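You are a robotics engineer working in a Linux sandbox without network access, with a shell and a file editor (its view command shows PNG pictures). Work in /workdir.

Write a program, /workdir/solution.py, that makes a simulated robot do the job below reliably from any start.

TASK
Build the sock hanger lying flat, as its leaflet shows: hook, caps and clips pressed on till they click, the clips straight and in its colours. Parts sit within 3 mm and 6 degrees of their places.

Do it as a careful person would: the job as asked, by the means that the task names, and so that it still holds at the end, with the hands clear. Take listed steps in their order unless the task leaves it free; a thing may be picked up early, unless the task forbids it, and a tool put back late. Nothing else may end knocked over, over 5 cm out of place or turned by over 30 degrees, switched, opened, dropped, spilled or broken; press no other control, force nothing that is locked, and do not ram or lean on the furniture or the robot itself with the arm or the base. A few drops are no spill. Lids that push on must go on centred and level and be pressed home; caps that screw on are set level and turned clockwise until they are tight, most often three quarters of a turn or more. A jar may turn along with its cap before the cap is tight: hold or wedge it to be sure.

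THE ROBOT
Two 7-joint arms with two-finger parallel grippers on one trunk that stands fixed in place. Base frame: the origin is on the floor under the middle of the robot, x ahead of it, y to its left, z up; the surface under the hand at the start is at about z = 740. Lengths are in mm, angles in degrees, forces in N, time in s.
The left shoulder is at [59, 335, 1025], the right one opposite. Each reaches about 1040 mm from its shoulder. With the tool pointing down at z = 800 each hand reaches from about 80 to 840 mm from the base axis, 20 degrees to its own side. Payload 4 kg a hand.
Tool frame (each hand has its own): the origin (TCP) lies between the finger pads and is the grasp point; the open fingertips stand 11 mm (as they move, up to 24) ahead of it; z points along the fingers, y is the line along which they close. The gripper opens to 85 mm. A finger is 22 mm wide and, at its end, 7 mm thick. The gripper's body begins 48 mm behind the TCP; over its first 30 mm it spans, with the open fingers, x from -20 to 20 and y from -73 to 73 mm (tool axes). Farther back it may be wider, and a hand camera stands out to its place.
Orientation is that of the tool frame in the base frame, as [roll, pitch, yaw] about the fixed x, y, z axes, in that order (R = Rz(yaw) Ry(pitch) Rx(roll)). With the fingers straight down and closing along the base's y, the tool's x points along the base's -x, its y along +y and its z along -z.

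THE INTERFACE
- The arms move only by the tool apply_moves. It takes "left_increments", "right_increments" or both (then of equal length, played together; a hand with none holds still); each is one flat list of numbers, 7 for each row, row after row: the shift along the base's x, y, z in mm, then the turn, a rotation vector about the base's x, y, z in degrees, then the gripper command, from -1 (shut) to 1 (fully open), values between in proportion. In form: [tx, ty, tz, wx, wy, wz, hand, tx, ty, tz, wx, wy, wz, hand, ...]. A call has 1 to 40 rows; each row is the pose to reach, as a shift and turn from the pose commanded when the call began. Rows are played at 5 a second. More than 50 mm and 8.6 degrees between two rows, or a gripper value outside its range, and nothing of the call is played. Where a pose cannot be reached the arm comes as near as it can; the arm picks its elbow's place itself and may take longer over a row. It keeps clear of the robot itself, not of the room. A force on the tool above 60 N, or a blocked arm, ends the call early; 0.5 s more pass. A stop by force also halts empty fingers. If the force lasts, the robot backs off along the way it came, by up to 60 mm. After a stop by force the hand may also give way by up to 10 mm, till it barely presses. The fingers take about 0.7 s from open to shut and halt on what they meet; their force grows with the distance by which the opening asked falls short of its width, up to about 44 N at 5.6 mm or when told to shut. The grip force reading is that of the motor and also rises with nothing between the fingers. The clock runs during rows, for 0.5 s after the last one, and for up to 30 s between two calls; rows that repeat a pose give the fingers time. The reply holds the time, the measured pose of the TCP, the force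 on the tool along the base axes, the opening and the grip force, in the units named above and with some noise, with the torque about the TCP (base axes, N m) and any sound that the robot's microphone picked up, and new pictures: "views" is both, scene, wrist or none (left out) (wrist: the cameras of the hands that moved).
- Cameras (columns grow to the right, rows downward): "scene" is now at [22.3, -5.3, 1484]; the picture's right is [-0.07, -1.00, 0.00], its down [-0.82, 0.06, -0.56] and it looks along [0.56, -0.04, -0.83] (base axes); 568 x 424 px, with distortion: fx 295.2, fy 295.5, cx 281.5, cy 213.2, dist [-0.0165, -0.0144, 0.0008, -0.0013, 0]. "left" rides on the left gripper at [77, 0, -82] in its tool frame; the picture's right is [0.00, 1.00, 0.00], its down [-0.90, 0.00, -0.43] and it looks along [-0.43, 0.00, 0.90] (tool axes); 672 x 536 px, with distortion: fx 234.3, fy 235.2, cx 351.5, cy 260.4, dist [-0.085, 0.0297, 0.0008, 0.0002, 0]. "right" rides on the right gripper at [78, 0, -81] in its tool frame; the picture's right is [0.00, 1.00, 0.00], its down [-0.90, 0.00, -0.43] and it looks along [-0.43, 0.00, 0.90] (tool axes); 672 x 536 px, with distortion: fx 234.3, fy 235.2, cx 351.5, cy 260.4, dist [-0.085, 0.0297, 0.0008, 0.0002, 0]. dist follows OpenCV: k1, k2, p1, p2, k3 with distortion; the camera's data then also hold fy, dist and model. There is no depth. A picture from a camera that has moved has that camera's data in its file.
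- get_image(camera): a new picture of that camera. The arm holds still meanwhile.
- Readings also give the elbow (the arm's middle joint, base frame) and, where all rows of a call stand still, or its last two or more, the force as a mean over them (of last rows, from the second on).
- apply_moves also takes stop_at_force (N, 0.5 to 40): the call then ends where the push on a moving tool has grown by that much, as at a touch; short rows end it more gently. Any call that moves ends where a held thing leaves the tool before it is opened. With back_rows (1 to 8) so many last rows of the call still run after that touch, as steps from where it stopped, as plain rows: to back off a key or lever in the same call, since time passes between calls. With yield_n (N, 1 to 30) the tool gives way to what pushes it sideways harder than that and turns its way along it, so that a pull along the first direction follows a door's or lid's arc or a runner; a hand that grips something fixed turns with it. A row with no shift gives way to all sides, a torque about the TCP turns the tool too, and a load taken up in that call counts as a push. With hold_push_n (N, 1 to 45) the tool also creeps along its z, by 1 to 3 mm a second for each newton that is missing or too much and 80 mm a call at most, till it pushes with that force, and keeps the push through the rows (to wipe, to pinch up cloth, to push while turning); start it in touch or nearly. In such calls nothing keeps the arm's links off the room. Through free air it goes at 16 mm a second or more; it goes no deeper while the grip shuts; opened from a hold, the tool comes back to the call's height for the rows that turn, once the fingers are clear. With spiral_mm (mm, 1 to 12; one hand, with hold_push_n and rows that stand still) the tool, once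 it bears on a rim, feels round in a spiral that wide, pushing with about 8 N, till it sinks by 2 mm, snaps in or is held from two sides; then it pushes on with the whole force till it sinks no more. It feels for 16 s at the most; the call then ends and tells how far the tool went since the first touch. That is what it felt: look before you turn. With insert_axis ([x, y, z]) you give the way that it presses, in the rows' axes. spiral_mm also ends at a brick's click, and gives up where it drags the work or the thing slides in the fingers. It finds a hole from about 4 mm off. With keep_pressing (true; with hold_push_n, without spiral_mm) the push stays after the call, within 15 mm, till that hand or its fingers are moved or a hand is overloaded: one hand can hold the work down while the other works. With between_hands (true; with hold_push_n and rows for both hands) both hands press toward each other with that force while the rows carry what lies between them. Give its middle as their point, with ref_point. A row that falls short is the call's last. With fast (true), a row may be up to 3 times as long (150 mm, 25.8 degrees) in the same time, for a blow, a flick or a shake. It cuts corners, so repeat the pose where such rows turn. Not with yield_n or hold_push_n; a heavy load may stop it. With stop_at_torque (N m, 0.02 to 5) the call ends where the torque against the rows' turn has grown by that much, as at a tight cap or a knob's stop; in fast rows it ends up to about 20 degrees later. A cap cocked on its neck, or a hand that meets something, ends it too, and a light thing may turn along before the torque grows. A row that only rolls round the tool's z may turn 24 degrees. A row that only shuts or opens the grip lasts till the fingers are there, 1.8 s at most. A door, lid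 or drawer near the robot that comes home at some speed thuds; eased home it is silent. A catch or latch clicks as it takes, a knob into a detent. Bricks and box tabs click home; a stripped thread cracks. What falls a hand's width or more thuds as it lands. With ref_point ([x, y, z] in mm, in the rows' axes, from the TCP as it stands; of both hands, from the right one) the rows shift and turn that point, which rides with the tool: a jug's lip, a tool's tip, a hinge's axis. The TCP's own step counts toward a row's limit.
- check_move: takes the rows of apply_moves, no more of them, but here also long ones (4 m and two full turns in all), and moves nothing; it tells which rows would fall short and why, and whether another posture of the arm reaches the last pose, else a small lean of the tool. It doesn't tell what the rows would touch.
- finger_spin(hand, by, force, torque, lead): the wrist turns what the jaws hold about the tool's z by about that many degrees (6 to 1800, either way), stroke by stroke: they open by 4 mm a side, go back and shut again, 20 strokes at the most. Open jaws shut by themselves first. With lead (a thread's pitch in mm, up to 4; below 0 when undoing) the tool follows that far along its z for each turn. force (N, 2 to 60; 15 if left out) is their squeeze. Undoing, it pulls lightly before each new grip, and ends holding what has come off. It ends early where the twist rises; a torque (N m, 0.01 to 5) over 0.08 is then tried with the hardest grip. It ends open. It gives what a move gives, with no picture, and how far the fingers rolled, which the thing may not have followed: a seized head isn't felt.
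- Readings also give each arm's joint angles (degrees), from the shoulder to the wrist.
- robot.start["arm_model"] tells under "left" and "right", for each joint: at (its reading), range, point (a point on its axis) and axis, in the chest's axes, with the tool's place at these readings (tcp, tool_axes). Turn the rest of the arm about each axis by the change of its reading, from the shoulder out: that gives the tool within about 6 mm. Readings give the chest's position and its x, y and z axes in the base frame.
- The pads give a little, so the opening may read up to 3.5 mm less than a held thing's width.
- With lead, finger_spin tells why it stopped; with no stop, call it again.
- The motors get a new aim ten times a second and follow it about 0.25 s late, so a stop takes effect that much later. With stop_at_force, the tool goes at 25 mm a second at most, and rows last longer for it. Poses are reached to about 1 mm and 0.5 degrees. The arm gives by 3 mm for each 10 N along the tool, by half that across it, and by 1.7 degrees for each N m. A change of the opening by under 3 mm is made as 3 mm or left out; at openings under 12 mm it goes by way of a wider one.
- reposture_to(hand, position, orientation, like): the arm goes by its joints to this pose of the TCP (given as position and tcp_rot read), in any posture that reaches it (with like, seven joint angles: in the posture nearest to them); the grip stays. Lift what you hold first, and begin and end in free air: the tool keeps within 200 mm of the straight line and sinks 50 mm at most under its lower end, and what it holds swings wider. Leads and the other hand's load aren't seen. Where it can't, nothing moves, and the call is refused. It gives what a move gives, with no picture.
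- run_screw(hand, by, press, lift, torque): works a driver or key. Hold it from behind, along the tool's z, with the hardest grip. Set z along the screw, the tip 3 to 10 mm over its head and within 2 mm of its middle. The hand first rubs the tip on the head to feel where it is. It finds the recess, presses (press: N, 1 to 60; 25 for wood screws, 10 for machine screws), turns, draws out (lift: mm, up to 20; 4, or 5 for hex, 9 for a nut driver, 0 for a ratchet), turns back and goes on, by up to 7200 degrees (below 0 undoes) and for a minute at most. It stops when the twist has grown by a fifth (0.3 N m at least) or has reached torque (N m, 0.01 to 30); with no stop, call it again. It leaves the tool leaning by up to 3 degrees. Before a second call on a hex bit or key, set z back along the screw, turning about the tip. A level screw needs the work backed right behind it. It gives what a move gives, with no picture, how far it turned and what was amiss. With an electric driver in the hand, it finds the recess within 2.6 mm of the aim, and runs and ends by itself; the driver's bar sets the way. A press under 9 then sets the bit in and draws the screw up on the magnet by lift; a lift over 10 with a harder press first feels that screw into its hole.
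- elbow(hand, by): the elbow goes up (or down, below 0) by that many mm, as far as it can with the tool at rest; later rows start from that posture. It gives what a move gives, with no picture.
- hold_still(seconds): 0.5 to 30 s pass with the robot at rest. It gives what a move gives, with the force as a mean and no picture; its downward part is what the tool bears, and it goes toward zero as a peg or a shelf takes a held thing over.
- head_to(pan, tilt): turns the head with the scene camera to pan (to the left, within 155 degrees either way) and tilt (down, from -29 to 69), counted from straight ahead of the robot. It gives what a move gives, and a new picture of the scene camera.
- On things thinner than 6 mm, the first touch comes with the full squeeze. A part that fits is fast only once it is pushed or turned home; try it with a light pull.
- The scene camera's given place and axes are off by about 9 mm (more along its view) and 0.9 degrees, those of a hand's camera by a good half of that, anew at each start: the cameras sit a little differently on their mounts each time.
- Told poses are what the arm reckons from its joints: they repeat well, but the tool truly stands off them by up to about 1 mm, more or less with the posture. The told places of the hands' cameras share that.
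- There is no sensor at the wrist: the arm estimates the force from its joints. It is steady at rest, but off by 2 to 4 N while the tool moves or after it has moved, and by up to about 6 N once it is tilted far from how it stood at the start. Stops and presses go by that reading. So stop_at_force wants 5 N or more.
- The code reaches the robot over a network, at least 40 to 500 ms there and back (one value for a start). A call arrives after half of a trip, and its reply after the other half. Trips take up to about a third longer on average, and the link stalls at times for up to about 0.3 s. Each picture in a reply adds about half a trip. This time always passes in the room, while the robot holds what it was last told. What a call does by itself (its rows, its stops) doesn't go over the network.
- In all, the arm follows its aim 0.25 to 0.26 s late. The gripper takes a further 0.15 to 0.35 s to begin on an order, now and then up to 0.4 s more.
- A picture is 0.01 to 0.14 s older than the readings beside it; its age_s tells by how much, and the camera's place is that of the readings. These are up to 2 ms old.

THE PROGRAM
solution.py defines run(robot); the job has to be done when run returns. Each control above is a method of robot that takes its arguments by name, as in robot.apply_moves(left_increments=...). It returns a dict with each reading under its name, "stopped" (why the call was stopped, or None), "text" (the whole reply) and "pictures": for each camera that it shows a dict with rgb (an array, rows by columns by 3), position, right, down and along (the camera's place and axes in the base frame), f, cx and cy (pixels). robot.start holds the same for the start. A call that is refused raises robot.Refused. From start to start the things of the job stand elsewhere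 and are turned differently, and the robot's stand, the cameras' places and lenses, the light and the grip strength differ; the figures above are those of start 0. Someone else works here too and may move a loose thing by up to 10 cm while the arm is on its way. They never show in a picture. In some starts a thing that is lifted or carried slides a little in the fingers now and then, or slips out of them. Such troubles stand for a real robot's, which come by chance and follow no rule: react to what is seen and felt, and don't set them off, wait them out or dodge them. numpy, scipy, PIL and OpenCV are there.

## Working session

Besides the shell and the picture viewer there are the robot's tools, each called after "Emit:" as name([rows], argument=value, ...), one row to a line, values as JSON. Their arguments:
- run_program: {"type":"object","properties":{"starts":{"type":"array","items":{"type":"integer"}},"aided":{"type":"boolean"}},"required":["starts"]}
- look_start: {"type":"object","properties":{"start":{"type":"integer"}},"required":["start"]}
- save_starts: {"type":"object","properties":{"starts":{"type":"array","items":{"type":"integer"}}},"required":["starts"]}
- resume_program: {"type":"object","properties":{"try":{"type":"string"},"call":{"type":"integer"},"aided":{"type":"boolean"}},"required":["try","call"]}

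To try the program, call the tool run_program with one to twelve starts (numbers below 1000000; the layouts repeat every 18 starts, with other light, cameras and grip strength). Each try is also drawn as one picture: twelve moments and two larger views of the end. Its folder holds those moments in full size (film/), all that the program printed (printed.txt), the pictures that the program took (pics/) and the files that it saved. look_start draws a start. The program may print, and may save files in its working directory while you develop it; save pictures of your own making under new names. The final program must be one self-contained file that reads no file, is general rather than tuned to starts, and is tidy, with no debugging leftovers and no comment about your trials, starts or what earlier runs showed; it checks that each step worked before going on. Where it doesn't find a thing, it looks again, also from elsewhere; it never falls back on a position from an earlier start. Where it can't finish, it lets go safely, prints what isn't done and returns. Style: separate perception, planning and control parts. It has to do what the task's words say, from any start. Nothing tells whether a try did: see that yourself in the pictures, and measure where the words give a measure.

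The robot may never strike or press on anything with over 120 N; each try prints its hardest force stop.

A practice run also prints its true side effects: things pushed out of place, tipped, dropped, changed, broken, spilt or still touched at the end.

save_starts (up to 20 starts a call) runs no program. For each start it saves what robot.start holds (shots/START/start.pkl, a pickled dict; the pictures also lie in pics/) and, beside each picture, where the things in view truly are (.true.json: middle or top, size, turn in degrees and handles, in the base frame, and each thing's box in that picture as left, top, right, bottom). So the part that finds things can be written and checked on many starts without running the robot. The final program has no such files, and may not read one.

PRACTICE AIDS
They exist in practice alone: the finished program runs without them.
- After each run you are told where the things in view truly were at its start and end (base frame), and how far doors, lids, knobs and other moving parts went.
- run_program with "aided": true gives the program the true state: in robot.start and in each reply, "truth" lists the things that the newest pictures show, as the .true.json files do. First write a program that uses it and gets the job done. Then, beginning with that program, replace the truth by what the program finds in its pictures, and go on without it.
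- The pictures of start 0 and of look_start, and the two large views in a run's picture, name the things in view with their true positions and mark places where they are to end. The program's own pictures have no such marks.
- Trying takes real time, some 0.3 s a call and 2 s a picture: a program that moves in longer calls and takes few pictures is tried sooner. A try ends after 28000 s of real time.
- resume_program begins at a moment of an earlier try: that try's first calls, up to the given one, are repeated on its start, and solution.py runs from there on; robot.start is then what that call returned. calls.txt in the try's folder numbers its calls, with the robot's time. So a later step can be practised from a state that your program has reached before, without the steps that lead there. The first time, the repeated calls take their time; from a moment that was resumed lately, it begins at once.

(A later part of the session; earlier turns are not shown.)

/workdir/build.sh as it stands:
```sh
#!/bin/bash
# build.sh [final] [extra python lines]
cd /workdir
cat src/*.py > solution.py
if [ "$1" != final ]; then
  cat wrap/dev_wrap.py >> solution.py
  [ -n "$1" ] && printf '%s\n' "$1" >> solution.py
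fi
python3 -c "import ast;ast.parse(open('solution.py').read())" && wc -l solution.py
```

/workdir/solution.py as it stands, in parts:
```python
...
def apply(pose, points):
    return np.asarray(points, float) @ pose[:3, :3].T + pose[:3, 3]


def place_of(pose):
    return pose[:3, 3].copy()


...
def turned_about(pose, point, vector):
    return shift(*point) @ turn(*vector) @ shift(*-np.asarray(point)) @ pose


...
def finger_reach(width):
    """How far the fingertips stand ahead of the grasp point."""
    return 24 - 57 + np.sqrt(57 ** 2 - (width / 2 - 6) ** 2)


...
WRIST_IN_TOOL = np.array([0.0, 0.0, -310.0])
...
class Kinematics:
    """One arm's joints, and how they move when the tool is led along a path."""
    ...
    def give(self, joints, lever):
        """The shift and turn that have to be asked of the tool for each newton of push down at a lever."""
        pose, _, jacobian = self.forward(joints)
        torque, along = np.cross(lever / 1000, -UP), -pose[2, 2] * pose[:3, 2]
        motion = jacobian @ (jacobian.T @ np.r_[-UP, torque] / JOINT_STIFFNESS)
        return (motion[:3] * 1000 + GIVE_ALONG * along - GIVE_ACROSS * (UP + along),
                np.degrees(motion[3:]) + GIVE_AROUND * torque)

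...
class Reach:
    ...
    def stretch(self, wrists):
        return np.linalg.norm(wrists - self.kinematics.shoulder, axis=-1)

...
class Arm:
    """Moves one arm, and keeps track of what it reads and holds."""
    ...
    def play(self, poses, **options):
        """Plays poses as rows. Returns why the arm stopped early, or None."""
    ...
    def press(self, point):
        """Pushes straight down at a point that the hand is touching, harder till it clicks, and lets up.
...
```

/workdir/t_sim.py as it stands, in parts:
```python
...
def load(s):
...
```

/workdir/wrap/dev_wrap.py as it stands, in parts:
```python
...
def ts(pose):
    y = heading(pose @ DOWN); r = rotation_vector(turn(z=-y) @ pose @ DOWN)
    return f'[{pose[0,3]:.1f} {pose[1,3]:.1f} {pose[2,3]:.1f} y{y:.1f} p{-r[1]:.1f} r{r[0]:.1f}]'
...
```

View /tmp/m.png

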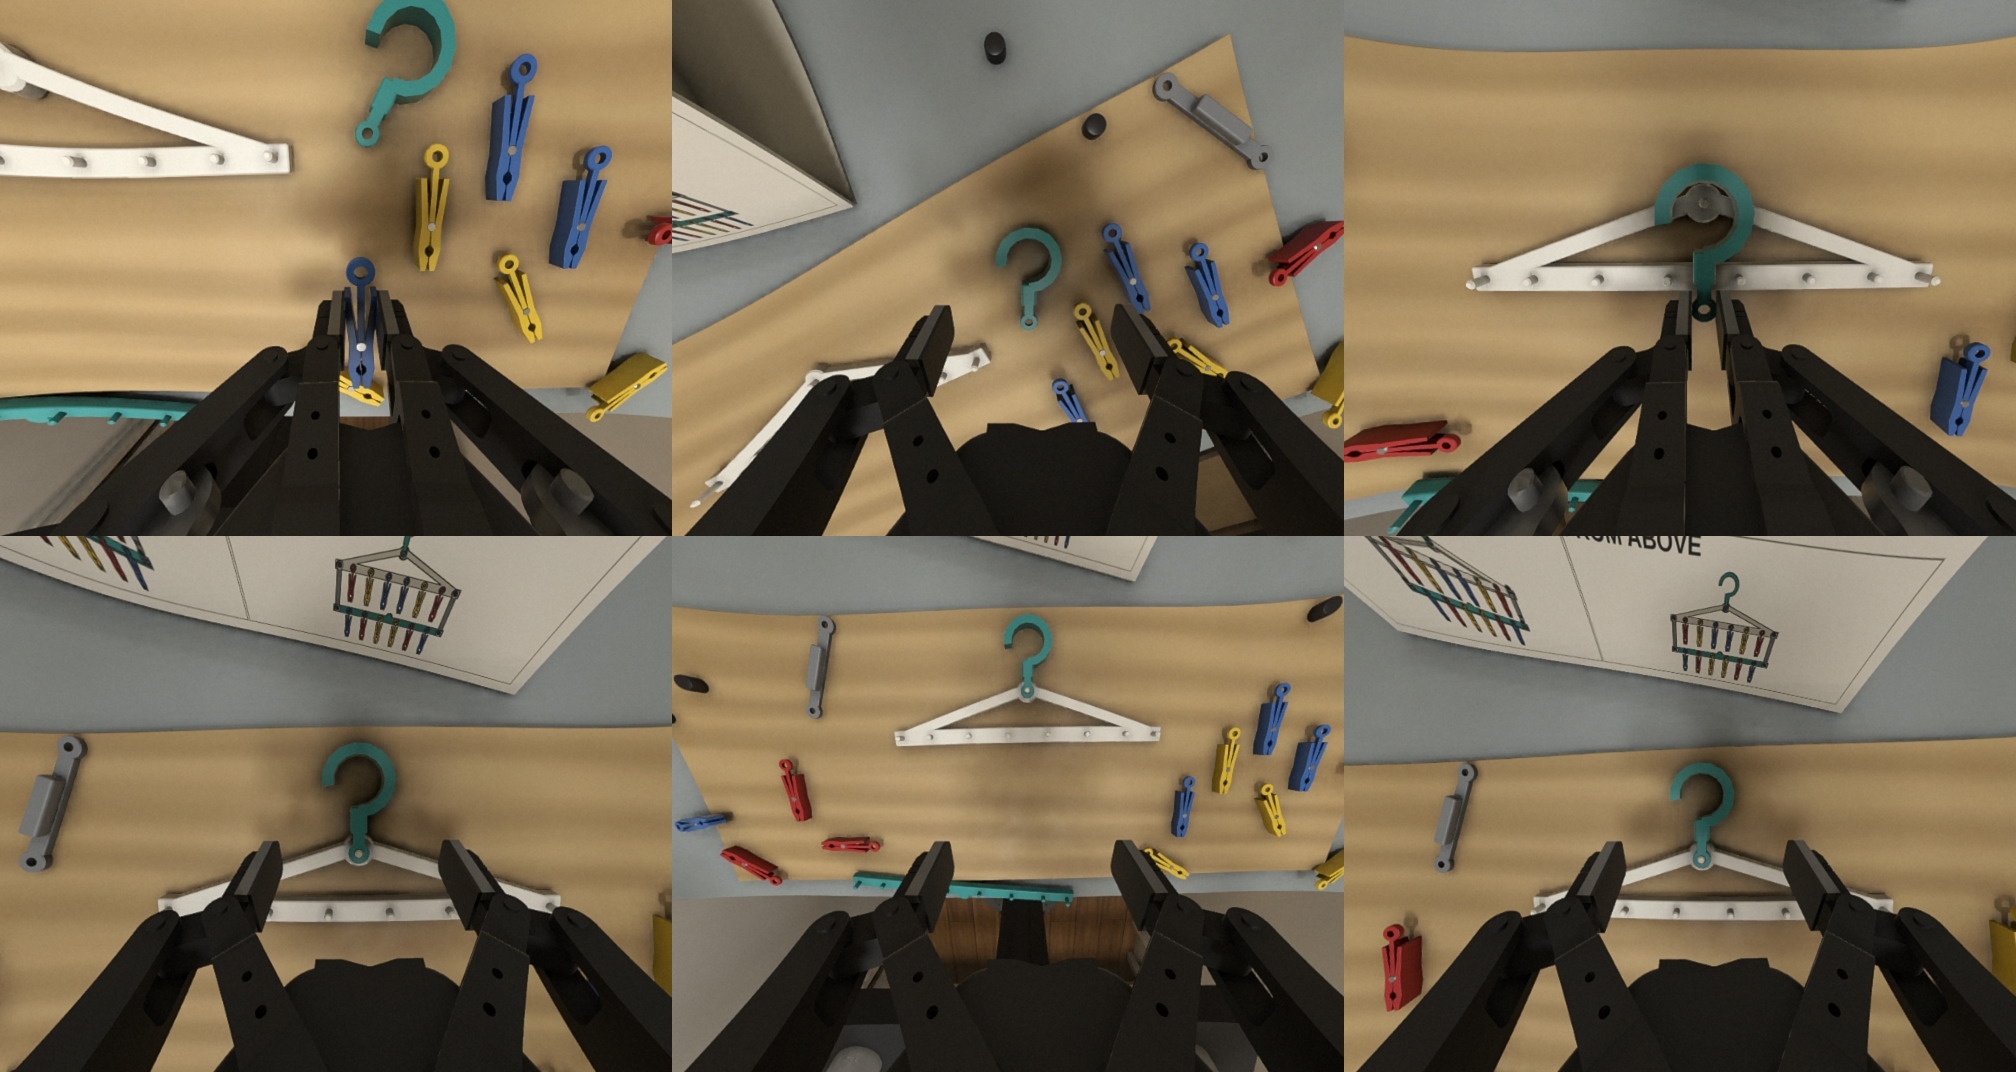

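Emit:
save_starts(starts=[86])

```text
shots/86: start.pkl, pics/000_scene.true.json, pics/000_right.true.json, pics/000_left.true.json
```

```bash
cd /workdir && cat wrap/dev_wrap.py; grep -h "STOP" runs/04[03]*/printed.txt runs/03[345]*/printed.txt | sed 's/.*STOP//' | cut -c1-70 | sort | uniq -c | sort -rn | head; cat lg
```

```text
# ---------------------------------------------------------------- development logging
import pickle, time, traceback, functools
np.set_printoptions(suppress=True, precision=2, linewidth=250)
LOG = open('log.txt', 'w')
DEV = dict(depth=0, calls=0, looks=[], t=0.0, cpu=time.process_time())
def P(*a): print('  ' * DEV['depth'] + ' '.join(str(x) for x in a), file=LOG, flush=True)
def ps(pose): return f'[{pose[0,3]:.1f} {pose[1,3]:.1f} {pose[2,3]:.1f} h{heading(pose):.1f} t{np.degrees(np.arccos(np.clip(pose[2,2],-1,1))):.1f}]'
def ts(pose):
    y = heading(pose @ DOWN); r = rotation_vector(turn(z=-y) @ pose @ DOWN)
    return f'[{pose[0,3]:.1f} {pose[1,3]:.1f} {pose[2,3]:.1f} y{y:.1f} p{-r[1]:.1f} r{r[0]:.1f}]'
def show(x):
    if isinstance(x, Part): return f'{x.name} r{x.rest} {ps(x.pose)} s{x.score:.2f}'
    if isinstance(x, Slot): return f'<{x.name}>'
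    if isinstance(x, Grasp): return f'G({show(x.part)} tool{ts(x.tool)} w{x.width:.1f} o{x.opening:.1f})'
    if isinstance(x, Plan): return f'Plan({x.side} {show(x.grasp)} -> {show(x.slot) if x.slot else ps(x.target)})'
    if isinstance(x, Nudge): return f'Nudge({x.side} {show(x.part)} tool{ts(x.tool)} {show(x.stroke)})'
    if isinstance(x, Removal): return f'Removal({x.side} {show(x.grasp)} by {ps(x.motion)})'
    if isinstance(x, View): return f'view{getattr(x, "number", "")}'
    if isinstance(x, np.ndarray): return (ts(x) if x[2, 2] < -0.2 else ps(x)) if x.shape == (4, 4) else str(x)
    if isinstance(x, (list, tuple)): return '(' + ', '.join(show(y) for y in x[:12]) + ')'
    if isinstance(x, float): return f'{x:.2f}'
    return str(x)[:80]
def traced(owner, name, result=True, args=True):
    f = getattr(owner, name) if owner else globals()[name]
    @functools.wraps(f)
    def g(*a, **k):
        P(f'> {name}', *(show(x) for x in a[1 if owner else 0:] if args)); DEV['depth'] += 1; t0 = time.process_time()
        try: r = f(*a, **k)
        finally: DEV['depth'] -= 1
        if result and r is not None: P(f'< {name}', show(r), f'({time.process_time() - t0:.1f}s)')
        return r
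    setattr(owner, name, g) if owner else globals().__setitem__(name, g)
class Spy:
    def __init__(self, robot): self.r, self.start, self.Refused = robot, robot.start, robot.Refused
    def __getattr__(self, name):
        def call(**k):
            try: o = getattr(self.r, name)(**k)
            except self.Refused as x: P('REFUSED', name, x); raise
            DEV['calls'] += 1; DEV['t'] = o.get('t', DEV['t']); DEV['reply'] = o
            side = k.get('hand') or k.get('camera') or ('left' if 'left_increments' in k else 'right')
            if name != 'get_image':
                pose = shift(*o[side + '_position']); pose[:3, :3] = Rotation.from_euler('xyz', o[side + '_tcp_rot'], degrees=True).as_matrix()
                n = len(k.get(side + '_increments', ())) // 7
                P(f'#{DEV["calls"]} {DEV["t"]:.0f}s {side[0]} {name if not n else n}', ts(pose), 'F', np.array(o.get(side + '_mean force', o[side + '_contact_force'])).round(0), f'w{o[side + "_width"]}',
                  {a: b for a, b in k.items() if a in ('stop_at_force', 'hold_push_n')} or '', 'STOP ' + str(o['stopped'])[-50:] if o.get('stopped') else '', 'HEARD ' + str(o['heard']) if o.get('heard') else '')
            return o
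        return call
_look = Arm.look
def look(self):
    v = _look(self); v.number = DEV['calls'] + 1; b = DEV.get('builder'); sc = b and b.scene
    parts = lambda l: [(p.kind, p.colour, p.pose.copy(), p.rest) for p in l]
    DEV['looks'].append(dict(n=v.number, side=self.side, tool=v.tool, width=v.width, mount=self.camera.mount, cast=self.camera.cast, calibrated=self.camera.calibrated,
        held=self.grasp and parts([self.held])[0], truth=DEV['reply'].get('truth'),
        scene=sc and dict(board=sc.board, rim=sc.rim, leaflet=sc.leaflet, frame=sc.frame.pose, bar=sc.bar and sc.bar.pose, loose=parts(sc.loose), slots=[(s.colour, s.filled) for s in sc.slots])))
    P(f'#{DEV["calls"]} picture {v.number:03d}_{self.side}')
    return v
Arm.look = look
_observe = Scene.observe
def observe(self, view, focus, radius, held=None):
    t0 = time.process_time(); before = {id(p): (p, p.pose) for p in self.loose}; _observe(self, view, focus, radius, held)
    P(f'observe {show(view)} {np.array(focus)} {radius:.0f} ({time.process_time() - t0:.1f}s)')
    for p in self.loose:
        if id(p) not in before: P('   new', show(p))
        elif p in self.fresh: P('   fresh', show(p), 'moved', (p.pose - before[id(p)][1])[:3, 3])
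    for p, _ in before.values():
        if p not in self.loose: P('   gone', show(p))
Scene.observe = observe
_track = Scene.track
def track(self, view, rail, held=None):
    b = rail.pose; f = _track(self, view, rail, held); P('track', rail.kind, f'{f:.2f}', ps(rail.pose), 'moved', ps(inverse(b) @ rail.pose)); return f
Scene.track = track
_held = find_held
def find_held(view, part):
    r = _held(view, part); d = inverse(part.pose) @ r.pose; P('held', show(r), 'moved', d[:3, 3], rotation_vector(d)); return r
for _o, _names in ((Scout, 'find_workplace survey read_leaflet look_at review search'), (Builder, 'recover'),
                   (Handler, 'pick ease_off_work nudge move_work lay_down thread thread_link press_with_fingertips mount straighten set_down')):
    for _n in _names.split(): traced(_o, _n)
traced(Planner, 'next_plan', args=False); traced(Scene, 'fill'); traced(Scene, 'loosen'); traced(Arm, 'press'); traced(None, 'calibrate', args=False)
_seat = Scene.seat_error
def seat_error(self, view, slot):
    r = _seat(self, view, slot); P('seat', slot.name, None if r is None else ps(r)); return r
Scene.seat_error = seat_error
_inspect = Scout.inspect
def inspect(self):
    r = _inspect(self); P('INSPECTED', '; '.join(f"{s.name[4:]} " + ('None' if e is None else f'{e[0,3]:.1f} {e[1,3]:.1f} h{heading(e):.1f}') for s, e in r.items())); return r
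Scout.inspect = inspect
_init = Scout.__init__
def __init__(self, arms): DEV['builder'] = self; _init(self, arms)
Scout.__init__ = __init__
_Tinit = Trouble.__init__
def _t(self, *a): P('!! TROUBLE', *a); _Tinit(self, *a)
Trouble.__init__ = _t
_run = run
def run(robot):
    try: _run(Spy(robot))
    except Exception: P(traceback.format_exc()); print(traceback.format_exc()[-900:])
    finally:
        P('END', DEV['calls'], 'calls', DEV['t'], 's; cpu', round(time.process_time() - DEV['cpu']))
        pickle.dump(dict(looks=DEV['looks'], start={k: v for k, v in robot.start.items() if k != 'pictures'}), open('looks.pkl', 'wb'))
#!/bin/bash
# lg RUN FROM TO : compact log;  lg RUN g PATTERN
f=$(ls -d runs/*$1* | tail -1)/log.txt
c() { sed "s/{'stop_at_force': \([0-9]*\)}/s\1/; s/{'hold_push_n': \([0-9]*\)}/H\1/; s/  */ /g; s/ *$//; s/; the commanded pose is now the measured one//; s/ t0.0\]/]/g; s/ 749.[0-9] / /g" | cut -c1-${W:-170}; }
if [ "$2" = g ]; then grep -nE "$3" $f | c; else sed -n "$2,$3p" $f | grep -v 'next_plan$' | c; fi
```

```bash
cd /workdir && grep -h "hold_push_n.*STOP" runs/04[03]*/log.txt runs/03[345]*/log.txt | sed 's/.*STOP//' | cut -c1-80 | sort | uniq -c | sort -rn | head; ./build.sh 'MOST_TROUBLES = 3' && python3 - <<'E'
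import pickle,base64
s=pickle.load(open('shots/86/start.pkl','rb'))
state={k:s[k] for k in ('arm_model','chest position')}
open('solution.py','a').write(f"ST = pickle.loads(__import__('base64').b64decode({base64.b64encode(pickle.dumps(state))!r}))\n"+'''
_kin = Kinematics.__init__
Kinematics.__init__ = lambda self, start, side: _kin(self, ST, side)
def _run(robot):
    print(robot.start['text'][:1500])
    arm = Arm(robot, 'right'); arm.opening = 0
    point = apply(arm.pose, [-11, 0, finger_reach(0)]); print(ts(arm.pose), point, arm.joints, arm.reach.stretch(apply(arm.pose, WRIST_IN_TOOL)))
    print(arm.kinematics.give(arm.joints, point - place_of(arm.pose)))
    _read = arm.read
    def read(r): print('-----', r['stopped'], r.get('heard'), '|', r['text'][:1200]); _read(r)
    arm.read = read
    arm.press(point)
''')
E
```

```text
     18  locked; the commanded pose is now the measured one HEARD snap
      1  tside); the commanded pose is now the measured one HEARD snap
2836 solution.py
```

Emit:
resume_program(try="051_start86", call=113)

```text
start 86: the program ran to its end; ended at 232 s after 1 calls; force stops 0; side effects: sh hook is still touched; picture: runs/053_start86/film.png
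truly, at the start (base frame, mm): white hanger frame middle [715.0, -13.0, 760.0], turned -89.0 degrees; teal hanger bar middle [471.0, 79.0, 757.0], turned 84.0 degrees; grey hanger link middle [770.0, 229.0, 755.0], turned 69.0 degrees; grey hanger link middle [781.0, -423.0, 755.0], turned 123.0 degrees; teal hanger hook middle [736.0, -238.0, 756.0], turned -116.0 degrees; black press cap middle [717.0, 420.0, 755.0], turned -44.0 degrees; black press cap middle [752.0, 372.0, 755.0], turned 122.0 degrees; black press cap middle [819.0, -334.0, 755.0], turned 95.0 degrees; black press cap middle [903.0, -295.0, 746.0], turned 21.0 degrees; red hanger clip middle [549.0, 228.0, 756.0], turned 179.0 degrees; yellow hanger clip middle [518.0, -206.0, 756.0], turned -31.0 degrees; blue hanger clip middle [648.0, 124.0, 756.0], turned -9.0 degrees; blue hanger clip middle [625.0, -209.0, 756.0], turned -50.0 degrees; yellow hanger clip middle [503.0, -460.0, 755.0], turned 35.0 degrees; red hanger clip middle [515.0, 379.0, 756.0], turned 140.0 degrees; blue hanger clip middle [602.0, -119.0, 756.0], turned -135.0 degrees
truly, at the end (base frame, mm): white hanger frame middle [716.0, -15.0, 760.0], turned -89.0 degrees; teal hanger bar middle [471.0, 79.0, 757.0], turned 84.0 degrees; grey hanger link middle [770.0, 229.0, 755.0], turned 69.0 degrees; grey hanger link middle [781.0, -423.0, 755.0], turned 123.0 degrees; teal hanger hook middle [774.0, -15.0, 757.0], turned -91.0 degrees; black press cap middle [717.0, 420.0, 755.0], turned -44.0 degrees; black press cap middle [819.0, -334.0, 755.0], turned 95.0 degrees; red hanger clip middle [549.0, 228.0, 756.0], turned 179.0 degrees; yellow hanger clip middle [518.0, -206.0, 756.0], turned -31.0 degrees; blue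 hanger clip middle [708.0, -314.0, 756.0], turned -89.0 degrees; blue hanger clip middle [599.0, -219.0, 756.0], turned -89.0 degrees; yellow hanger clip middle [503.0, -461.0, 755.0], turned 35.0 degrees; red hanger clip middle [515.0, 379.0, 756.0], turned 140.0 degrees; blue hanger clip middle [661.0, -374.0, 756.0], turned -89.0 degrees; red hanger clip middle [626.0, 291.0, 756.0], turned -89.0 degrees; yellow hanger clip middle [594.0, -344.0, 756.0], turned -59.0 degrees
t: 228.9
left_position: [250.0, 400.2, 1000.1]
left_tcp_rot: [179.7, 0.0, -0.3]
left_contact_force: [-3.0, 0.1, 0.4]
left_wrist_torque: [-0.13, -0.54, 0.1]
left_width: 85.0
left_grasp_force: 0.1
left_joint angles: [-0.7, -12.6, 16.1, 125.9, 3.4, 66.4, 15.2]
left_elbow: [-30.0, 335.1, 1436.0]
right_position: [746.8, -11.2, 789.6]
right_tcp_rot: [-179.8, -20.2, 0.0]
right_contact_force: [-2.3, 1.0, -0.6]
right_wrist_torque: [-0.11, -0.26, -0.07]
right_width: 0.0
right_grasp_force: 44.8
right_joint angles: [31.6, 63.4, 8.0, 51.9, 3.2, 47.1, -30.9]
right_elbow: [384.0, -137.0, 1213.0]
right joints allow a turn about the tool's z of: [170.0, -230.0]
chest position: [-0.1, -0.1, 1024.8]
chest axes: [[1.0, 0.0, 0.0], [0.0, 1.0, 0.0], [0.0, 0.0, 1.0]]
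head pan, tilt: [-3.5, 49.4]
stopped in row 12 (right hand): the force on the tool changed by as much as was asked; the commanded pose now lies on the row's line, as far along as the tool got
[746.8 -11.2 789.6 y0.0 p20.2 r0.2] [744.65 -11.12 763.58] [ 31.6  63.4   8.   51.9   3.2  47.1 -30.9] 668.4480298309136
(array([-0.3 , -0.18, -1.08]), array([-0.03,  0.07, -0.01]))
----- stopped in row 8 (right hand): the arm was blocked; the commanded pose is now the measured one None | t: 231.7
left_position: [250.0, 400.2, 1000.1]
left_tcp_rot: [179.7, 0.0, -0.3]
left_contact_force: [-2.9, 0.2, 2.1]
left_mean force: [-2.82, -0.63, 1.03]
left_wrist_torque: [-0.14, -0.41, 0.17]
left_width: 85.0
left_grasp_force: 0.0
left_joint angles: [-0.7, -12.6, 16.1, 125.9, 3.4, 66.4, 15.2]
left_elbow: [-30.0, 335.1, 1436.0]
right_position: [747.5, -10.9, 789.7]
right_tcp_rot: [-179.7, -20.3, -0.1]
right_contact_force: [-4.0, 0.6, 1.8]
right_mean force: [-2.4, 1.05, 28.63]
right_wrist_torque: [-0.15, -0.32, 0.02]
right_width: 0.0
right_grasp_force: 44.9
right_joint angles: [31.6, 63.4, 8.1, 51.8, 3.1, 47.0, -30.9]
right_elbow: [384.1, -137.0, 1211.9]
right joints allow a turn about the tool's z of: [170.0, -230.0]
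chest position: [-0.1, -0.1, 1024.8]
chest axes: [[1.0, 0.0, 0.0], [0.0, 1.0, 0.0], [0.0, 0.0, 1.0]]
head pan, tilt: [-3.5, 49.4]
stops so far: 1
stopped in row 8 (right hand): the arm was blocked; the commanded pose is now the measured one
```

```bash
cd /workdir && cat >> solution.py <<'E'
PRESS_FORCES = (45,)
E
```

```text
(no output)
```

Emit:
resume_program(try="051_start86", call=114)

```text
start 86: the program ran to its end; ended at 235 s after 1 calls; force stops 0; side effects: sh hook is still touched; picture: runs/054_start86/film.png
truly, at the start (base frame, mm): white hanger frame middle [715.0, -13.0, 760.0], turned -89.0 degrees; teal hanger bar middle [471.0, 79.0, 757.0], turned 84.0 degrees; grey hanger link middle [770.0, 229.0, 755.0], turned 69.0 degrees; grey hanger link middle [781.0, -423.0, 755.0], turned 123.0 degrees; teal hanger hook middle [736.0, -238.0, 756.0], turned -116.0 degrees; black press cap middle [717.0, 420.0, 755.0], turned -44.0 degrees; black press cap middle [752.0, 372.0, 755.0], turned 122.0 degrees; black press cap middle [819.0, -334.0, 755.0], turned 95.0 degrees; black press cap middle [903.0, -295.0, 746.0], turned 21.0 degrees; red hanger clip middle [549.0, 228.0, 756.0], turned 179.0 degrees; yellow hanger clip middle [518.0, -206.0, 756.0], turned -31.0 degrees; blue hanger clip middle [648.0, 124.0, 756.0], turned -9.0 degrees; blue hanger clip middle [625.0, -209.0, 756.0], turned -50.0 degrees; yellow hanger clip middle [503.0, -460.0, 755.0], turned 35.0 degrees; red hanger clip middle [515.0, 379.0, 756.0], turned 140.0 degrees; blue hanger clip middle [602.0, -119.0, 756.0], turned -135.0 degrees
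truly, at the end (base frame, mm): white hanger frame middle [716.0, -15.0, 760.0], turned -90.0 degrees; teal hanger bar middle [471.0, 79.0, 757.0], turned 84.0 degrees; grey hanger link middle [770.0, 229.0, 755.0], turned 69.0 degrees; teal hanger hook middle [774.0, -15.0, 756.0], turned -91.0 degrees; red hanger clip middle [549.0, 228.0, 756.0], turned 179.0 degrees; yellow hanger clip middle [518.0, -206.0, 756.0], turned -31.0 degrees; blue hanger clip middle [708.0, -314.0, 756.0], turned -89.0 degrees; blue hanger clip middle [599.0, -219.0, 756.0], turned -89.0 degrees; red hanger clip middle [515.0, 379.0, 756.0], turned 140.0 degrees; blue hanger clip middle [661.0, -374.0, 756.0], turned -89.0 degrees; red hanger clip middle [626.0, 291.0, 756.0], turned -89.0 degrees; yellow hanger clip middle [594.0, -344.0, 756.0], turned -59.0 degrees; yellow hanger clip middle [659.0, -267.0, 756.0], turned -90.0 degrees; blue hanger clip middle [582.0, 433.0, 754.0], turned 11.0 degrees; hanger parts board middle [659.0, -14.0, 744.0], turned -89.0 degrees; hanger leaflet middle [998.0, 48.0, 873.0], turned -103.0 degrees
t: 231.7
left_position: [250.1, 400.2, 1000.1]
left_tcp_rot: [179.7, 0.0, -0.3]
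left_contact_force: [-2.7, 0.8, 1.7]
left_mean force: [-3.04, 0.02, 0.55]
left_wrist_torque: [-0.2, -0.37, 0.19]
left_width: 85.0
left_grasp_force: 0.0
left_joint angles: [-0.7, -12.6, 16.1, 125.9, 3.4, 66.4, 15.2]
left_elbow: [-29.9, 334.9, 1436.0]
right_position: [747.6, -11.0, 789.5]
right_tcp_rot: [-179.6, -20.4, -0.2]
right_contact_force: [-4.2, 1.0, 2.1]
right_mean force: [-2.32, 1.51, 28.14]
right_wrist_torque: [-0.26, -0.35, 0.0]
right_width: 0.0
right_grasp_force: 45.1
right_joint angles: [31.6, 63.4, 8.1, 51.9, 3.1, 47.0, -31.0]
right_elbow: [383.9, -137.2, 1211.8]
right joints allow a turn about the tool's z of: [170.0, -230.0]
chest position: [-0.1, -0.1, 1024.8]
chest axes: [[1.0, 0.0, 0.0], [0.0, 1.0, 0.0], [0.0, 0.0, 1.0]]
head pan, tilt: [-3.5, 49.4]
stops so far: 1
stopped in row 8 (right hand): the arm was blocked; the commanded pose is now the measured one
[747.6 -11.0 789.5 y-0.1 p20.4 r0.4] [745.55 -10.83 763.47] [ 31.6  63.4   8.1  51.9   3.1  47.  -31. ] 667.9731485989681
(array([-0.3 , -0.18, -1.08]), array([-0.03,  0.07, -0.01]))
----- stopped in row 8 (right hand): the arm was blocked; the commanded pose is now the measured one snap | t: 234.6
left_position: [249.9, 400.2, 1000.2]
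left_tcp_rot: [179.7, 0.0, -0.3]
left_contact_force: [-2.4, 1.0, 1.0]
left_mean force: [-3.6, 0.42, 1.86]
left_wrist_torque: [-0.19, -0.65, 0.15]
left_width: 85.0
left_grasp_force: 0.1
left_joint angles: [-0.7, -12.6, 16.1, 125.9, 3.4, 66.4, 15.2]
left_elbow: [-29.9, 334.9, 1436.0]
right_position: [748.4, -11.0, 788.2]
right_tcp_rot: [179.9, -19.8, -0.3]
right_contact_force: [-4.8, 2.2, 2.2]
right_mean force: [-3.52, 1.59, 34.16]
right_wrist_torque: [-0.4, -0.34, -0.16]
right_width: 0.0
right_grasp_force: 45.2
right_joint angles: [31.6, 64.1, 8.2, 50.1, 3.0, 48.6, -31.1]
right_elbow: [386.0, -136.0, 1207.1]
right joints allow a turn about the tool's z of: [170.0, -230.0]
chest position: [-0.2, -0.1, 1024.8]
chest axes: [[1.0, 0.0, 0.0001], [0.0, 1.0, 0.0], [-0.0001, 0.0, 1.0]]
head pan, tilt: [-3.5, 49.4]
heard: snap
stops so far: 2
stopped in row 8 (right hand): the arm was blocked; the commanded pose is now the measured one
```

```bash
cd /workdir && cat >> solution.py <<'E'
def _run(robot):
    arm = Arm(robot, 'right'); arm.opening = 0
    point = apply(arm.pose, [-11, 0, finger_reach(0)])
    _read = arm.read
    def read(r): print('  ', r['t'], r['stopped'], r.get('heard'), r.get('right_mean force'), r['right_contact_force'], r['right_position']); _read(r)
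    arm.read = read
    for force, n in ((45, 8), (45, 10), (45, 12), (45, 16), (45, 24), (32, 8), (32, 16), (26, 8), (26, 16)):
        travel, twist = arm.kinematics.give(arm.joints, point - place_of(arm.pose)); axis = travel / np.linalg.norm(travel)
        s = np.minimum(np.arange(1, n + 1) / 4, 1) * 0.95; s[-2:] = 1
        print(force, n)
        if not arm.play([turned_about(arm.aim, place_of(arm.aim), v) for v in np.outer(s, twist * (force - 4) / -axis[2])], hold_push_n=force, insert_axis=axis.tolist()):
            arm.play([turned_about(arm.aim, place_of(arm.aim), v) for v in np.outer(s, twist * (2 - force) / -axis[2])], hold_push_n=2, insert_axis=axis.tolist())
E
```

```text
(no output)
```

Emit:
resume_program(try="051_start86", call=114)

```text
start 86: the program ran to its end; ended at 277 s after 13 calls; force stops 0; side effects: sh hook is still touched; picture: runs/055_start86/film.png
truly, at the start (base frame, mm): white hanger frame middle [715.0, -13.0, 760.0], turned -89.0 degrees; teal hanger bar middle [471.0, 79.0, 757.0], turned 84.0 degrees; grey hanger link middle [770.0, 229.0, 755.0], turned 69.0 degrees; grey hanger link middle [781.0, -423.0, 755.0], turned 123.0 degrees; teal hanger hook middle [736.0, -238.0, 756.0], turned -116.0 degrees; black press cap middle [717.0, 420.0, 755.0], turned -44.0 degrees; black press cap middle [752.0, 372.0, 755.0], turned 122.0 degrees; black press cap middle [819.0, -334.0, 755.0], turned 95.0 degrees; black press cap middle [903.0, -295.0, 746.0], turned 21.0 degrees; red hanger clip middle [549.0, 228.0, 756.0], turned 179.0 degrees; yellow hanger clip middle [518.0, -206.0, 756.0], turned -31.0 degrees; blue hanger clip middle [648.0, 124.0, 756.0], turned -9.0 degrees; blue hanger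 clip middle [625.0, -209.0, 756.0], turned -50.0 degrees; yellow hanger clip middle [503.0, -460.0, 755.0], turned 35.0 degrees; red hanger clip middle [515.0, 379.0, 756.0], turned 140.0 degrees; blue hanger clip middle [602.0, -119.0, 756.0], turned -135.0 degrees
truly, at the end (base frame, mm): white hanger frame middle [718.0, -15.0, 760.0], turned -89.0 degrees; teal hanger bar middle [471.0, 79.0, 757.0], turned 84.0 degrees; grey hanger link middle [770.0, 229.0, 755.0], turned 69.0 degrees; teal hanger hook middle [776.0, -15.0, 756.0], turned -91.0 degrees; red hanger clip middle [549.0, 228.0, 756.0], turned 179.0 degrees; yellow hanger clip middle [518.0, -206.0, 756.0], turned -31.0 degrees; blue hanger clip middle [708.0, -314.0, 756.0], turned -89.0 degrees; blue hanger clip middle [599.0, -219.0, 756.0], turned -89.0 degrees; red hanger clip middle [515.0, 379.0, 756.0], turned 140.0 degrees; blue hanger clip middle [661.0, -374.0, 756.0], turned -89.0 degrees; red hanger clip middle [626.0, 291.0, 756.0], turned -89.0 degrees; yellow hanger clip middle [594.0, -344.0, 756.0], turned -59.0 degrees; yellow hanger clip middle [659.0, -267.0, 756.0], turned -90.0 degrees; blue hanger clip middle [582.0, 433.0, 754.0], turned 11.0 degrees; hanger parts board middle [660.0, -14.0, 744.0], turned -89.0 degrees; hanger leaflet middle [998.0, 48.0, 873.0], turned -103.0 degrees
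45 8
   234.6 stopped in row 8 (right hand): the arm was blocked; the commanded pose is now the measured one snap None [-5.0, 2.6, 0.9] [748.2, -10.9, 788.5]
45 10
   237.8 stopped in row 10 (right hand): the arm was blocked; the commanded pose is now the measured one None None [-3.1, 2.4, 0.8] [749.4, -10.9, 788.3]
45 12
   241.5 stopped in row 12 (right hand): the arm was blocked; the commanded pose is now the measured one None None [-3.6, 1.3, 2.7] [750.0, -10.7, 788.4]
45 16
   246.0 stopped in row 16 (right hand): the arm was blocked; the commanded pose is now the measured one None None [-2.6, 0.1, 2.2] [751.0, -10.7, 788.4]
45 24
   252.0 stopped in row 24 (right hand): the arm was blocked; the commanded pose is now the measured one None None [-2.8, 1.6, -0.4] [752.0, -10.7, 788.2]
32 8
   254.4 None None None [-5.1, 0.6, 33.2] [752.3, -10.5, 787.7]
   256.7 None None None [-2.8, 0.8, 3.3] [752.2, -10.7, 788.2]
32 16
   260.7 None None None [-2.1, 2.0, 34.3] [752.5, -10.5, 787.7]
   264.6 None None None [-2.1, 1.9, 2.5] [752.4, -10.6, 788.2]
26 8
   267.0 None None None [-2.3, 0.8, 26.3] [752.3, -10.5, 787.8]
   269.3 None None None [-2.3, 1.8, 2.7] [752.4, -10.6, 788.2]
26 16
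   273.3 None None None [-3.6, 1.6, 28.0] [752.4, -10.6, 787.8]
   277.2 None None None [-3.6, 1.1, 2.8] [752.5, -10.6, 788.2]
```

```bash
cd /workdir && ./build.sh 'MOST_TROUBLES = 2; MOST_STEPS = 12'
```

```text
2836 solution.py
```

Emit:
resume_program(try="051_start86", call=117)

```text
start 86: the program ran to its end; ended at 368 s after 69 calls; force stops 0; side effects: none; picture: runs/056_start86/film.png
truly, at the start (base frame, mm): white hanger frame middle [715.0, -13.0, 760.0], turned -89.0 degrees; teal hanger bar middle [471.0, 79.0, 757.0], turned 84.0 degrees; grey hanger link middle [770.0, 229.0, 755.0], turned 69.0 degrees; grey hanger link middle [781.0, -423.0, 755.0], turned 123.0 degrees; teal hanger hook middle [736.0, -238.0, 756.0], turned -116.0 degrees; black press cap middle [717.0, 420.0, 755.0], turned -44.0 degrees; black press cap middle [752.0, 372.0, 755.0], turned 122.0 degrees; black press cap middle [819.0, -334.0, 755.0], turned 95.0 degrees; black press cap middle [903.0, -295.0, 746.0], turned 21.0 degrees; red hanger clip middle [549.0, 228.0, 756.0], turned 179.0 degrees; yellow hanger clip middle [518.0, -206.0, 756.0], turned -31.0 degrees; blue hanger clip middle [648.0, 124.0, 756.0], turned -9.0 degrees; blue hanger clip middle [625.0, -209.0, 756.0], turned -50.0 degrees; yellow hanger clip middle [503.0, -460.0, 755.0], turned 35.0 degrees; red hanger clip middle [515.0, 379.0, 756.0], turned 140.0 degrees; blue hanger clip middle [602.0, -119.0, 756.0], turned -135.0 degrees
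truly, at the end (base frame, mm): white hanger frame middle [716.0, -14.0, 760.0], turned -89.0 degrees; teal hanger bar middle [471.0, 79.0, 757.0], turned 84.0 degrees; grey hanger link middle [770.0, 229.0, 755.0], turned 69.0 degrees; grey hanger link middle [781.0, -423.0, 755.0], turned 123.0 degrees; teal hanger hook middle [774.0, -14.0, 757.0], turned -90.0 degrees; black press cap middle [717.0, 420.0, 755.0], turned -44.0 degrees; black press cap middle [752.0, 372.0, 755.0], turned 122.0 degrees; black press cap middle [819.0, -334.0, 755.0], turned 95.0 degrees; black press cap middle [903.0, -295.0, 746.0], turned 21.0 degrees; red hanger clip middle [549.0, 228.0, 756.0], turned 179.0 degrees; yellow hanger clip middle [518.0, -206.0, 756.0], turned -31.0 degrees; blue hanger clip middle [708.0, -314.0, 756.0], turned -89.0 degrees; blue hanger clip middle [599.0, -219.0, 756.0], turned -89.0 degrees; yellow hanger clip middle [503.0, -461.0, 755.0], turned 35.0 degrees; red hanger clip middle [515.0, 379.0, 756.0], turned 140.0 degrees; blue hanger clip middle [661.0, -374.0, 756.0], turned -89.0 degrees
truly, parts that move: hall door turns from 0 (shut) to 100 (open) degrees: 0 at the start, 0 to 0 on the way, 0 at the end
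Trouble: the fingers missed the teal hook
Trouble: the fingers missed the teal hook
Trouble: the fingers missed the teal hook
Stopped: too much went wrong
Not done: the hook, the bar, the left link, the right link, the frame's left cap, the frame's right cap, the bar's left cap, the bar's right cap, the frame's clip 1, the frame's clip 2, the frame's clip 3, the frame's clip 4, the frame's clip 5, the frame's clip 6, the bar's clip 1, the bar's clip 2, the bar's clip 3, the bar's clip 4, the bar's clip 5, the bar's clip 6
```

```bash
cd /workdir && ./lg 056_start86 g "hook|TROUBLE" | head -30; n=$(grep -n "> pick" runs/056_start86/log.txt | head -1 | cut -d: -f1); ./lg 056_start86 $((n-8)) $((n+10))
```

```text
51: new teal hook r0 [737.5 -13.5 748.5 h-1.0] s0.86
91:< next_plan Plan(right G(teal hook r0 [737.8 -13.3 748.5 h-0.9] s0.86 tool[787.0 -14.1 774.1 y-0.9 p20.0 r-0.0] w51.4 o77.4) -> [736.6 -156.4 748.5 h0.7]) (0.2s)
92:> look_at teal hook r0 [737.8 -13.3 748.5 h-0.9] s0.86 -0.89
96: fresh teal hook r0 [736.8 -13.5 756.3 h-1.2 t5.4] s0.85 moved [-0.98 -0.25 7.71]
98:< next_plan Plan(right G(teal hook r0 [736.8 -13.5 756.3 h-1.2 t5.4] s0.85 tool[735.9 -13.9 788.5 y-1.2 p8.0 r-0.0] w14.9 o40.9) -> [736.7 -168.4 748.5 h0.7]) (0.2s)
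99:> pick G(teal hook r0 [736.8 -13.5 756.3 h-1.2 t5.4] s0.85 tool[735.9 -13.9 788.5 y-1.2 p8.0 r-0.0] w14.9 o40.9)
103: !! TROUBLE the fingers missed the teal hook
106: !! TROUBLE the right arm was stopped: stopped in row 2 (right hand): the held thing left the tool
117: fresh teal hook r0 [737.3 -13.4 756.3 h-1.1 t5.4] s0.87 moved [ 0.53 0.1 -0.01]
119:< next_plan Plan(right G(teal hook r0 [737.3 -13.4 756.3 h-1.1 t5.4] s0.87 tool[736.5 -13.0 788.5 y-1.1 p8.0 r-0.0] w14.9 o40.9) -> [736.7 -168.4 748.5 h0.7]) (0.2s)
120:> look_at teal hook r0 [737.3 -13.4 756.3 h-1.1 t5.4] s0.87 -1.13
124: fresh teal hook r0 [737.2 -13.8 756.3 h-0.9 t5.4] s0.84 moved [-0.15 -0.38 0.01]
126:< next_plan Plan(right G(teal hook r0 [737.2 -13.8 756.3 h-0.9 t5.4] s0.84 tool[736.3 -13.4 788.5 y-0.9 p8.0 r-0.0] w14.9 o40.9) -> [736.7 -168.4 748.5 h0.7]) (0.2s)
127:> pick G(teal hook r0 [737.2 -13.8 756.3 h-0.9 t5.4] s0.84 tool[736.3 -13.4 788.5 y-0.9 p8.0 r-0.0] w14.9 o40.9)
131: !! TROUBLE the fingers missed the teal hook
134: !! TROUBLE the right arm was stopped: stopped in row 3 (right hand): the held thing left the tool
145: fresh teal hook r0 [737.7 -13.4 756.3 h-1.0 t5.4] s0.88 moved [ 0.51 -0.03 -0.01]
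151: fresh teal hook r0 [737.5 -13.7 756.3 h-0.5 t5.4] s0.87 moved [-0.2 -0.25 0. ]
153: < next_plan Plan(right G(teal hook r0 [737.5 -13.7 756.3 h-0.5 t5.4] s0.87 tool[736.6 -13.3 788.5 y-0.5 p8.0 r-0.0] w14.9 o40.9) -> [736.7 -168.4 748.5 h0.7]) (0.2s)
156:< next_plan Plan(right G(teal hook r0 [737.5 -13.7 756.3 h-0.5 t5.4] s0.87 tool[736.6 -13.3 788.5 y-0.5 p8.0 r-0.0] w14.9 o40.9) -> [736.7 -168.4 748.5 h0.7]) (0.2s)
157:> pick G(teal hook r0 [737.5 -13.7 756.3 h-0.5 t5.4] s0.87 tool[736.6 -13.3 788.5 y-0.5 p8.0 r-0.0] w14.9 o40.9)
161: !! TROUBLE the fingers missed the teal hook
162:!! TROUBLE too much went wrong
165:!! TROUBLE the right arm was stopped: stopped in row 3 (right hand): the held thing left the tool
< next_plan Plan(right G(teal hook r0 [737.8 -13.3 748.5 h-0.9] s0.86 tool[787.0 -14.1 774.1 y-0.9 p20.0 r-0.0] w51.4 o77.4) -> [736.6 -156.4 748.5 h0.7]) (0.2s)
> look_at teal hook r0 [737.8 -13.3 748.5 h-0.9] s0.86 -0.89
 #43 319s r 5 [758.7 -19.2 835.7 y-1.4 p21.0 r4.6] F [-2. 2. -3.] w85.0
 #44 picture 045_right
 observe view45 [781.76 -13.96 755.55] 110 (0.9s)
 fresh teal hook r0 [736.8 -13.5 756.3 h-1.2 t5.4] s0.85 moved [-0.98 -0.25 7.71]
< next_plan Plan(right G(teal hook r0 [736.8 -13.5 756.3 h-1.2 t5.4] s0.85 tool[735.9 -13.9 788.5 y-1.2 p8.0 r-0.0] w14.9 o40.9) -> [736.7 -168.4 748.5 h0.7]) (0.2s)
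> pick G(teal hook r0 [736.8 -13.5 756.3 h-1.2 t5.4] s0.85 tool[735.9 -13.9 788.5 y-1.2 p8.0 r-0.0] w14.9 o40.9)
 #45 323s r 6 [735.6 -14.1 812.4 y-1.1 p8.2 r-0.1] F [ 0. 0. -2.] w41.6
 #46 325s r 7 [735.9 -13.5 788.4 y-1.1 p8.2 r-0.1] F [-2. 1. -1.] w41.6 s8
 #47 326s r 1 [736.1 -13.1 790.1 y-1.1 p8.3 r-0.1] F [-1. 2. 0.] w0.0
 !! TROUBLE the fingers missed the teal hook
> recover 1
 #48 328s r 3 [736.0 -14.5 811.9 y-1.1 p8.2 r-0.1] F [ 0. 1. -3.] w0.0 STOP e tool
 !! TROUBLE the right arm was stopped: stopped in row 2 (right hand): the held thing left the tool
 > review
 #49 330s r 5 [628.5 -14.0 941.8 y-0.2 p9.8 r0.1] F [-3. 0. -2.] w85.0
 #50 picture 051_right
```

```bash
cd /workdir && python3 - <<'E'
import glob,re,collections
c=collections.Counter(); t=collections.Counter()
for f in sorted(glob.glob('runs/0[2-4]*/log.txt')):
    L=open(f).read().split('\n')
    for i,l in enumerate(L):
        if '!! TROUBLE' in l:
            t[re.sub(r"(red|blue|yellow|teal|grey|black|white) |\d+|left|right|frame's|bar's",'',l.strip())[:90]]+=1
        if 'TROUBLE' in l and 'slipped' in l:
            j=i; n=0
            while not L[j].strip().startswith('>'):
                n+=L[j].strip().startswith('#'); j-=1
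            c[(L[j].split()[1],n,l.split()[4])]+=1
for k,v in sorted(c.items()): print(k,v)
for k,v in t.most_common(): print(v,k)
E
```

```text
('lay_down', 1, 'clip') 1
('lay_down', 1, 'hook') 1
('lay_down', 1, 'link') 1
('lay_down', 3, 'cap') 1
('mount', 1, 'clip') 3
('mount', 3, 'clip') 1
('pick', 4, 'bar') 2
('pick', 4, 'clip') 3
('pick', 4, 'hook') 1
('pick', 6, 'clip') 1
('pick', 8, 'clip') 1
('recover', 2, 'clip') 1
('withdraw', 3, 'bar') 1
28 !! TROUBLE the  arm was stopped: stopped in row  ( hand): the held thing  the tool; the co
21 !! TROUBLE the fingers missed the clip
16 !! TROUBLE the  arm finds no way
11 !! TROUBLE the clip has slipped out of the fingers
11 !! TROUBLE the  arm was stopped: out of reach
10 !! TROUBLE the fingers have no room at the  clip 
10 !! TROUBLE the  link doesn't lie on its pins
9 !! TROUBLE no clip can be found and taken
8 !! TROUBLE too much went wrong
8 !! TROUBLE the work can't be found
7 !! TROUBLE the fingers met something at the clip
4 !! TROUBLE the fingers missed the hook
3 !! TROUBLE something lies where the clip was to go
3 !! TROUBLE the fingers missed the cap
3 !! TROUBLE the pin for the  link wasn't found
3 !! TROUBLE the bar has slipped out of the fingers
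2 !! TROUBLE the work has moved
2 !! TROUBLE the fingers missed the bar
2 !! TROUBLE the clip is caught on the hanger
2 !! TROUBLE the part for the  clip  is held badly
2 !! TROUBLE something lies where the bar was to go
2 !! TROUBLE the hook has slipped out of the fingers
1 !! TROUBLE the fingers met something at the link
1 !! TROUBLE neither hand gets at the  link
1 !! TROUBLE the pin for the  clip  wasn't found
1 !! TROUBLE no link can be found and taken
1 !! TROUBLE the job makes no headway
1 !! TROUBLE the link has slipped out of the fingers
1 !! TROUBLE the cap has slipped out of the fingers
```

```bash
cd /workdir && ls; sed -n 1,40p t_route.py | head -30; ls *.py | head -80
```

```text
ba.py
base.py
build.sh
cal0.pkl
cam.py
data
dev.py
dev_data.py
ed.py
ex
final_v1.py
kin_test.py
lg
ortho.py
pics
rs.py
runs
shots
show_true.py
sm
solution.py
src
src_bak1
src_bak2
src_bak3
src_bak4
start0
t_bar.py
t_cal.py
t_cap.py
t_cap2.py
t_col.py
t_comp.py
t_crop.py
t_crop2.py
t_find.py
t_heldlink.py
t_lay2.py
t_layout.py
t_leaf.py
t_link.py
t_lk.py
t_lk_data.py
t_ov.py
t_ov2.py
t_plan.py
t_route.py
t_shape.py
t_sim.py
t_stem.py
t_tmp.py
t_tmp2.py
t_track.py
tx
v
wrap
"""random chains of allowed poses: is there always a route?"""
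from t_sim import *
rng=np.random.default_rng(int(sys.argv[2]))
np.set_printoptions(precision=0,suppress=True,linewidth=200)
bad=0;n=0;rep=0
for s in eval(sys.argv[1]):
    parts,st=pickle.load(open(f'data/scene{s}.pkl','rb')); argv=sys.argv; sys.argv=argv[:2]; sc,R=load(s); sys.argv=argv
    for side in SIDES:
        r=R[side]; k=r.kinematics; j=r.postures[0]
        for i in range(60):
            if rng.random()<0.15: goals,then=[r.parking],[]
            else:
                while True:
                    p=apply(sc.board,[rng.uniform(-200,230),rng.uniform(-520,520),28])
                    big=rng.random()<0.25
                    T=shift(*p)@tool_axes(rng.uniform(-180,180),rng.choice([-76,50,58,-26] if big else [12,4,8,20]),0 if big or rng.random()<0.9 else rng.choice([-54,54]))
                    if r.allows(T): break
                goals,then=[shift(z=45)@T],[T]
            t0=time.time(); route=r.route(j,goals,then,np.zeros((0,3))); n+=1
            if route is None:
                bad+=1; print(s,side,'no way from',ts(k.forward(j)[0]),j,'to',ts(goals[0]),'neutral:',r.route(j,[r.neutral],[],np.zeros((0,3))) is not None,flush=True); j=r.postures[0]; continue
            for posture,leg in route:
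                if posture is not None: j=posture; rep+=1
                j=k.rehearse(j,leg,r.room)
            if then:
                for g in then+goals:
                    for q in k.path(j,k.forward(j)[0],g): j=k.follow(j,q)
print(bad,'of',n,'repostures',rep)
ba.py
base.py
cam.py
dev.py
dev_data.py
ed.py
final_v1.py
kin_test.py
ortho.py
rs.py
show_true.py
solution.py
t_bar.py
t_cal.py
t_cap.py
t_cap2.py
t_col.py
t_comp.py
t_crop.py
t_crop2.py
t_find.py
t_heldlink.py
t_lay2.py
t_layout.py
t_leaf.py
t_link.py
t_lk.py
t_lk_data.py
t_ov.py
t_ov2.py
t_plan.py
t_route.py
t_shape.py
t_sim.py
t_stem.py
t_tmp.py
t_tmp2.py
t_track.py
```

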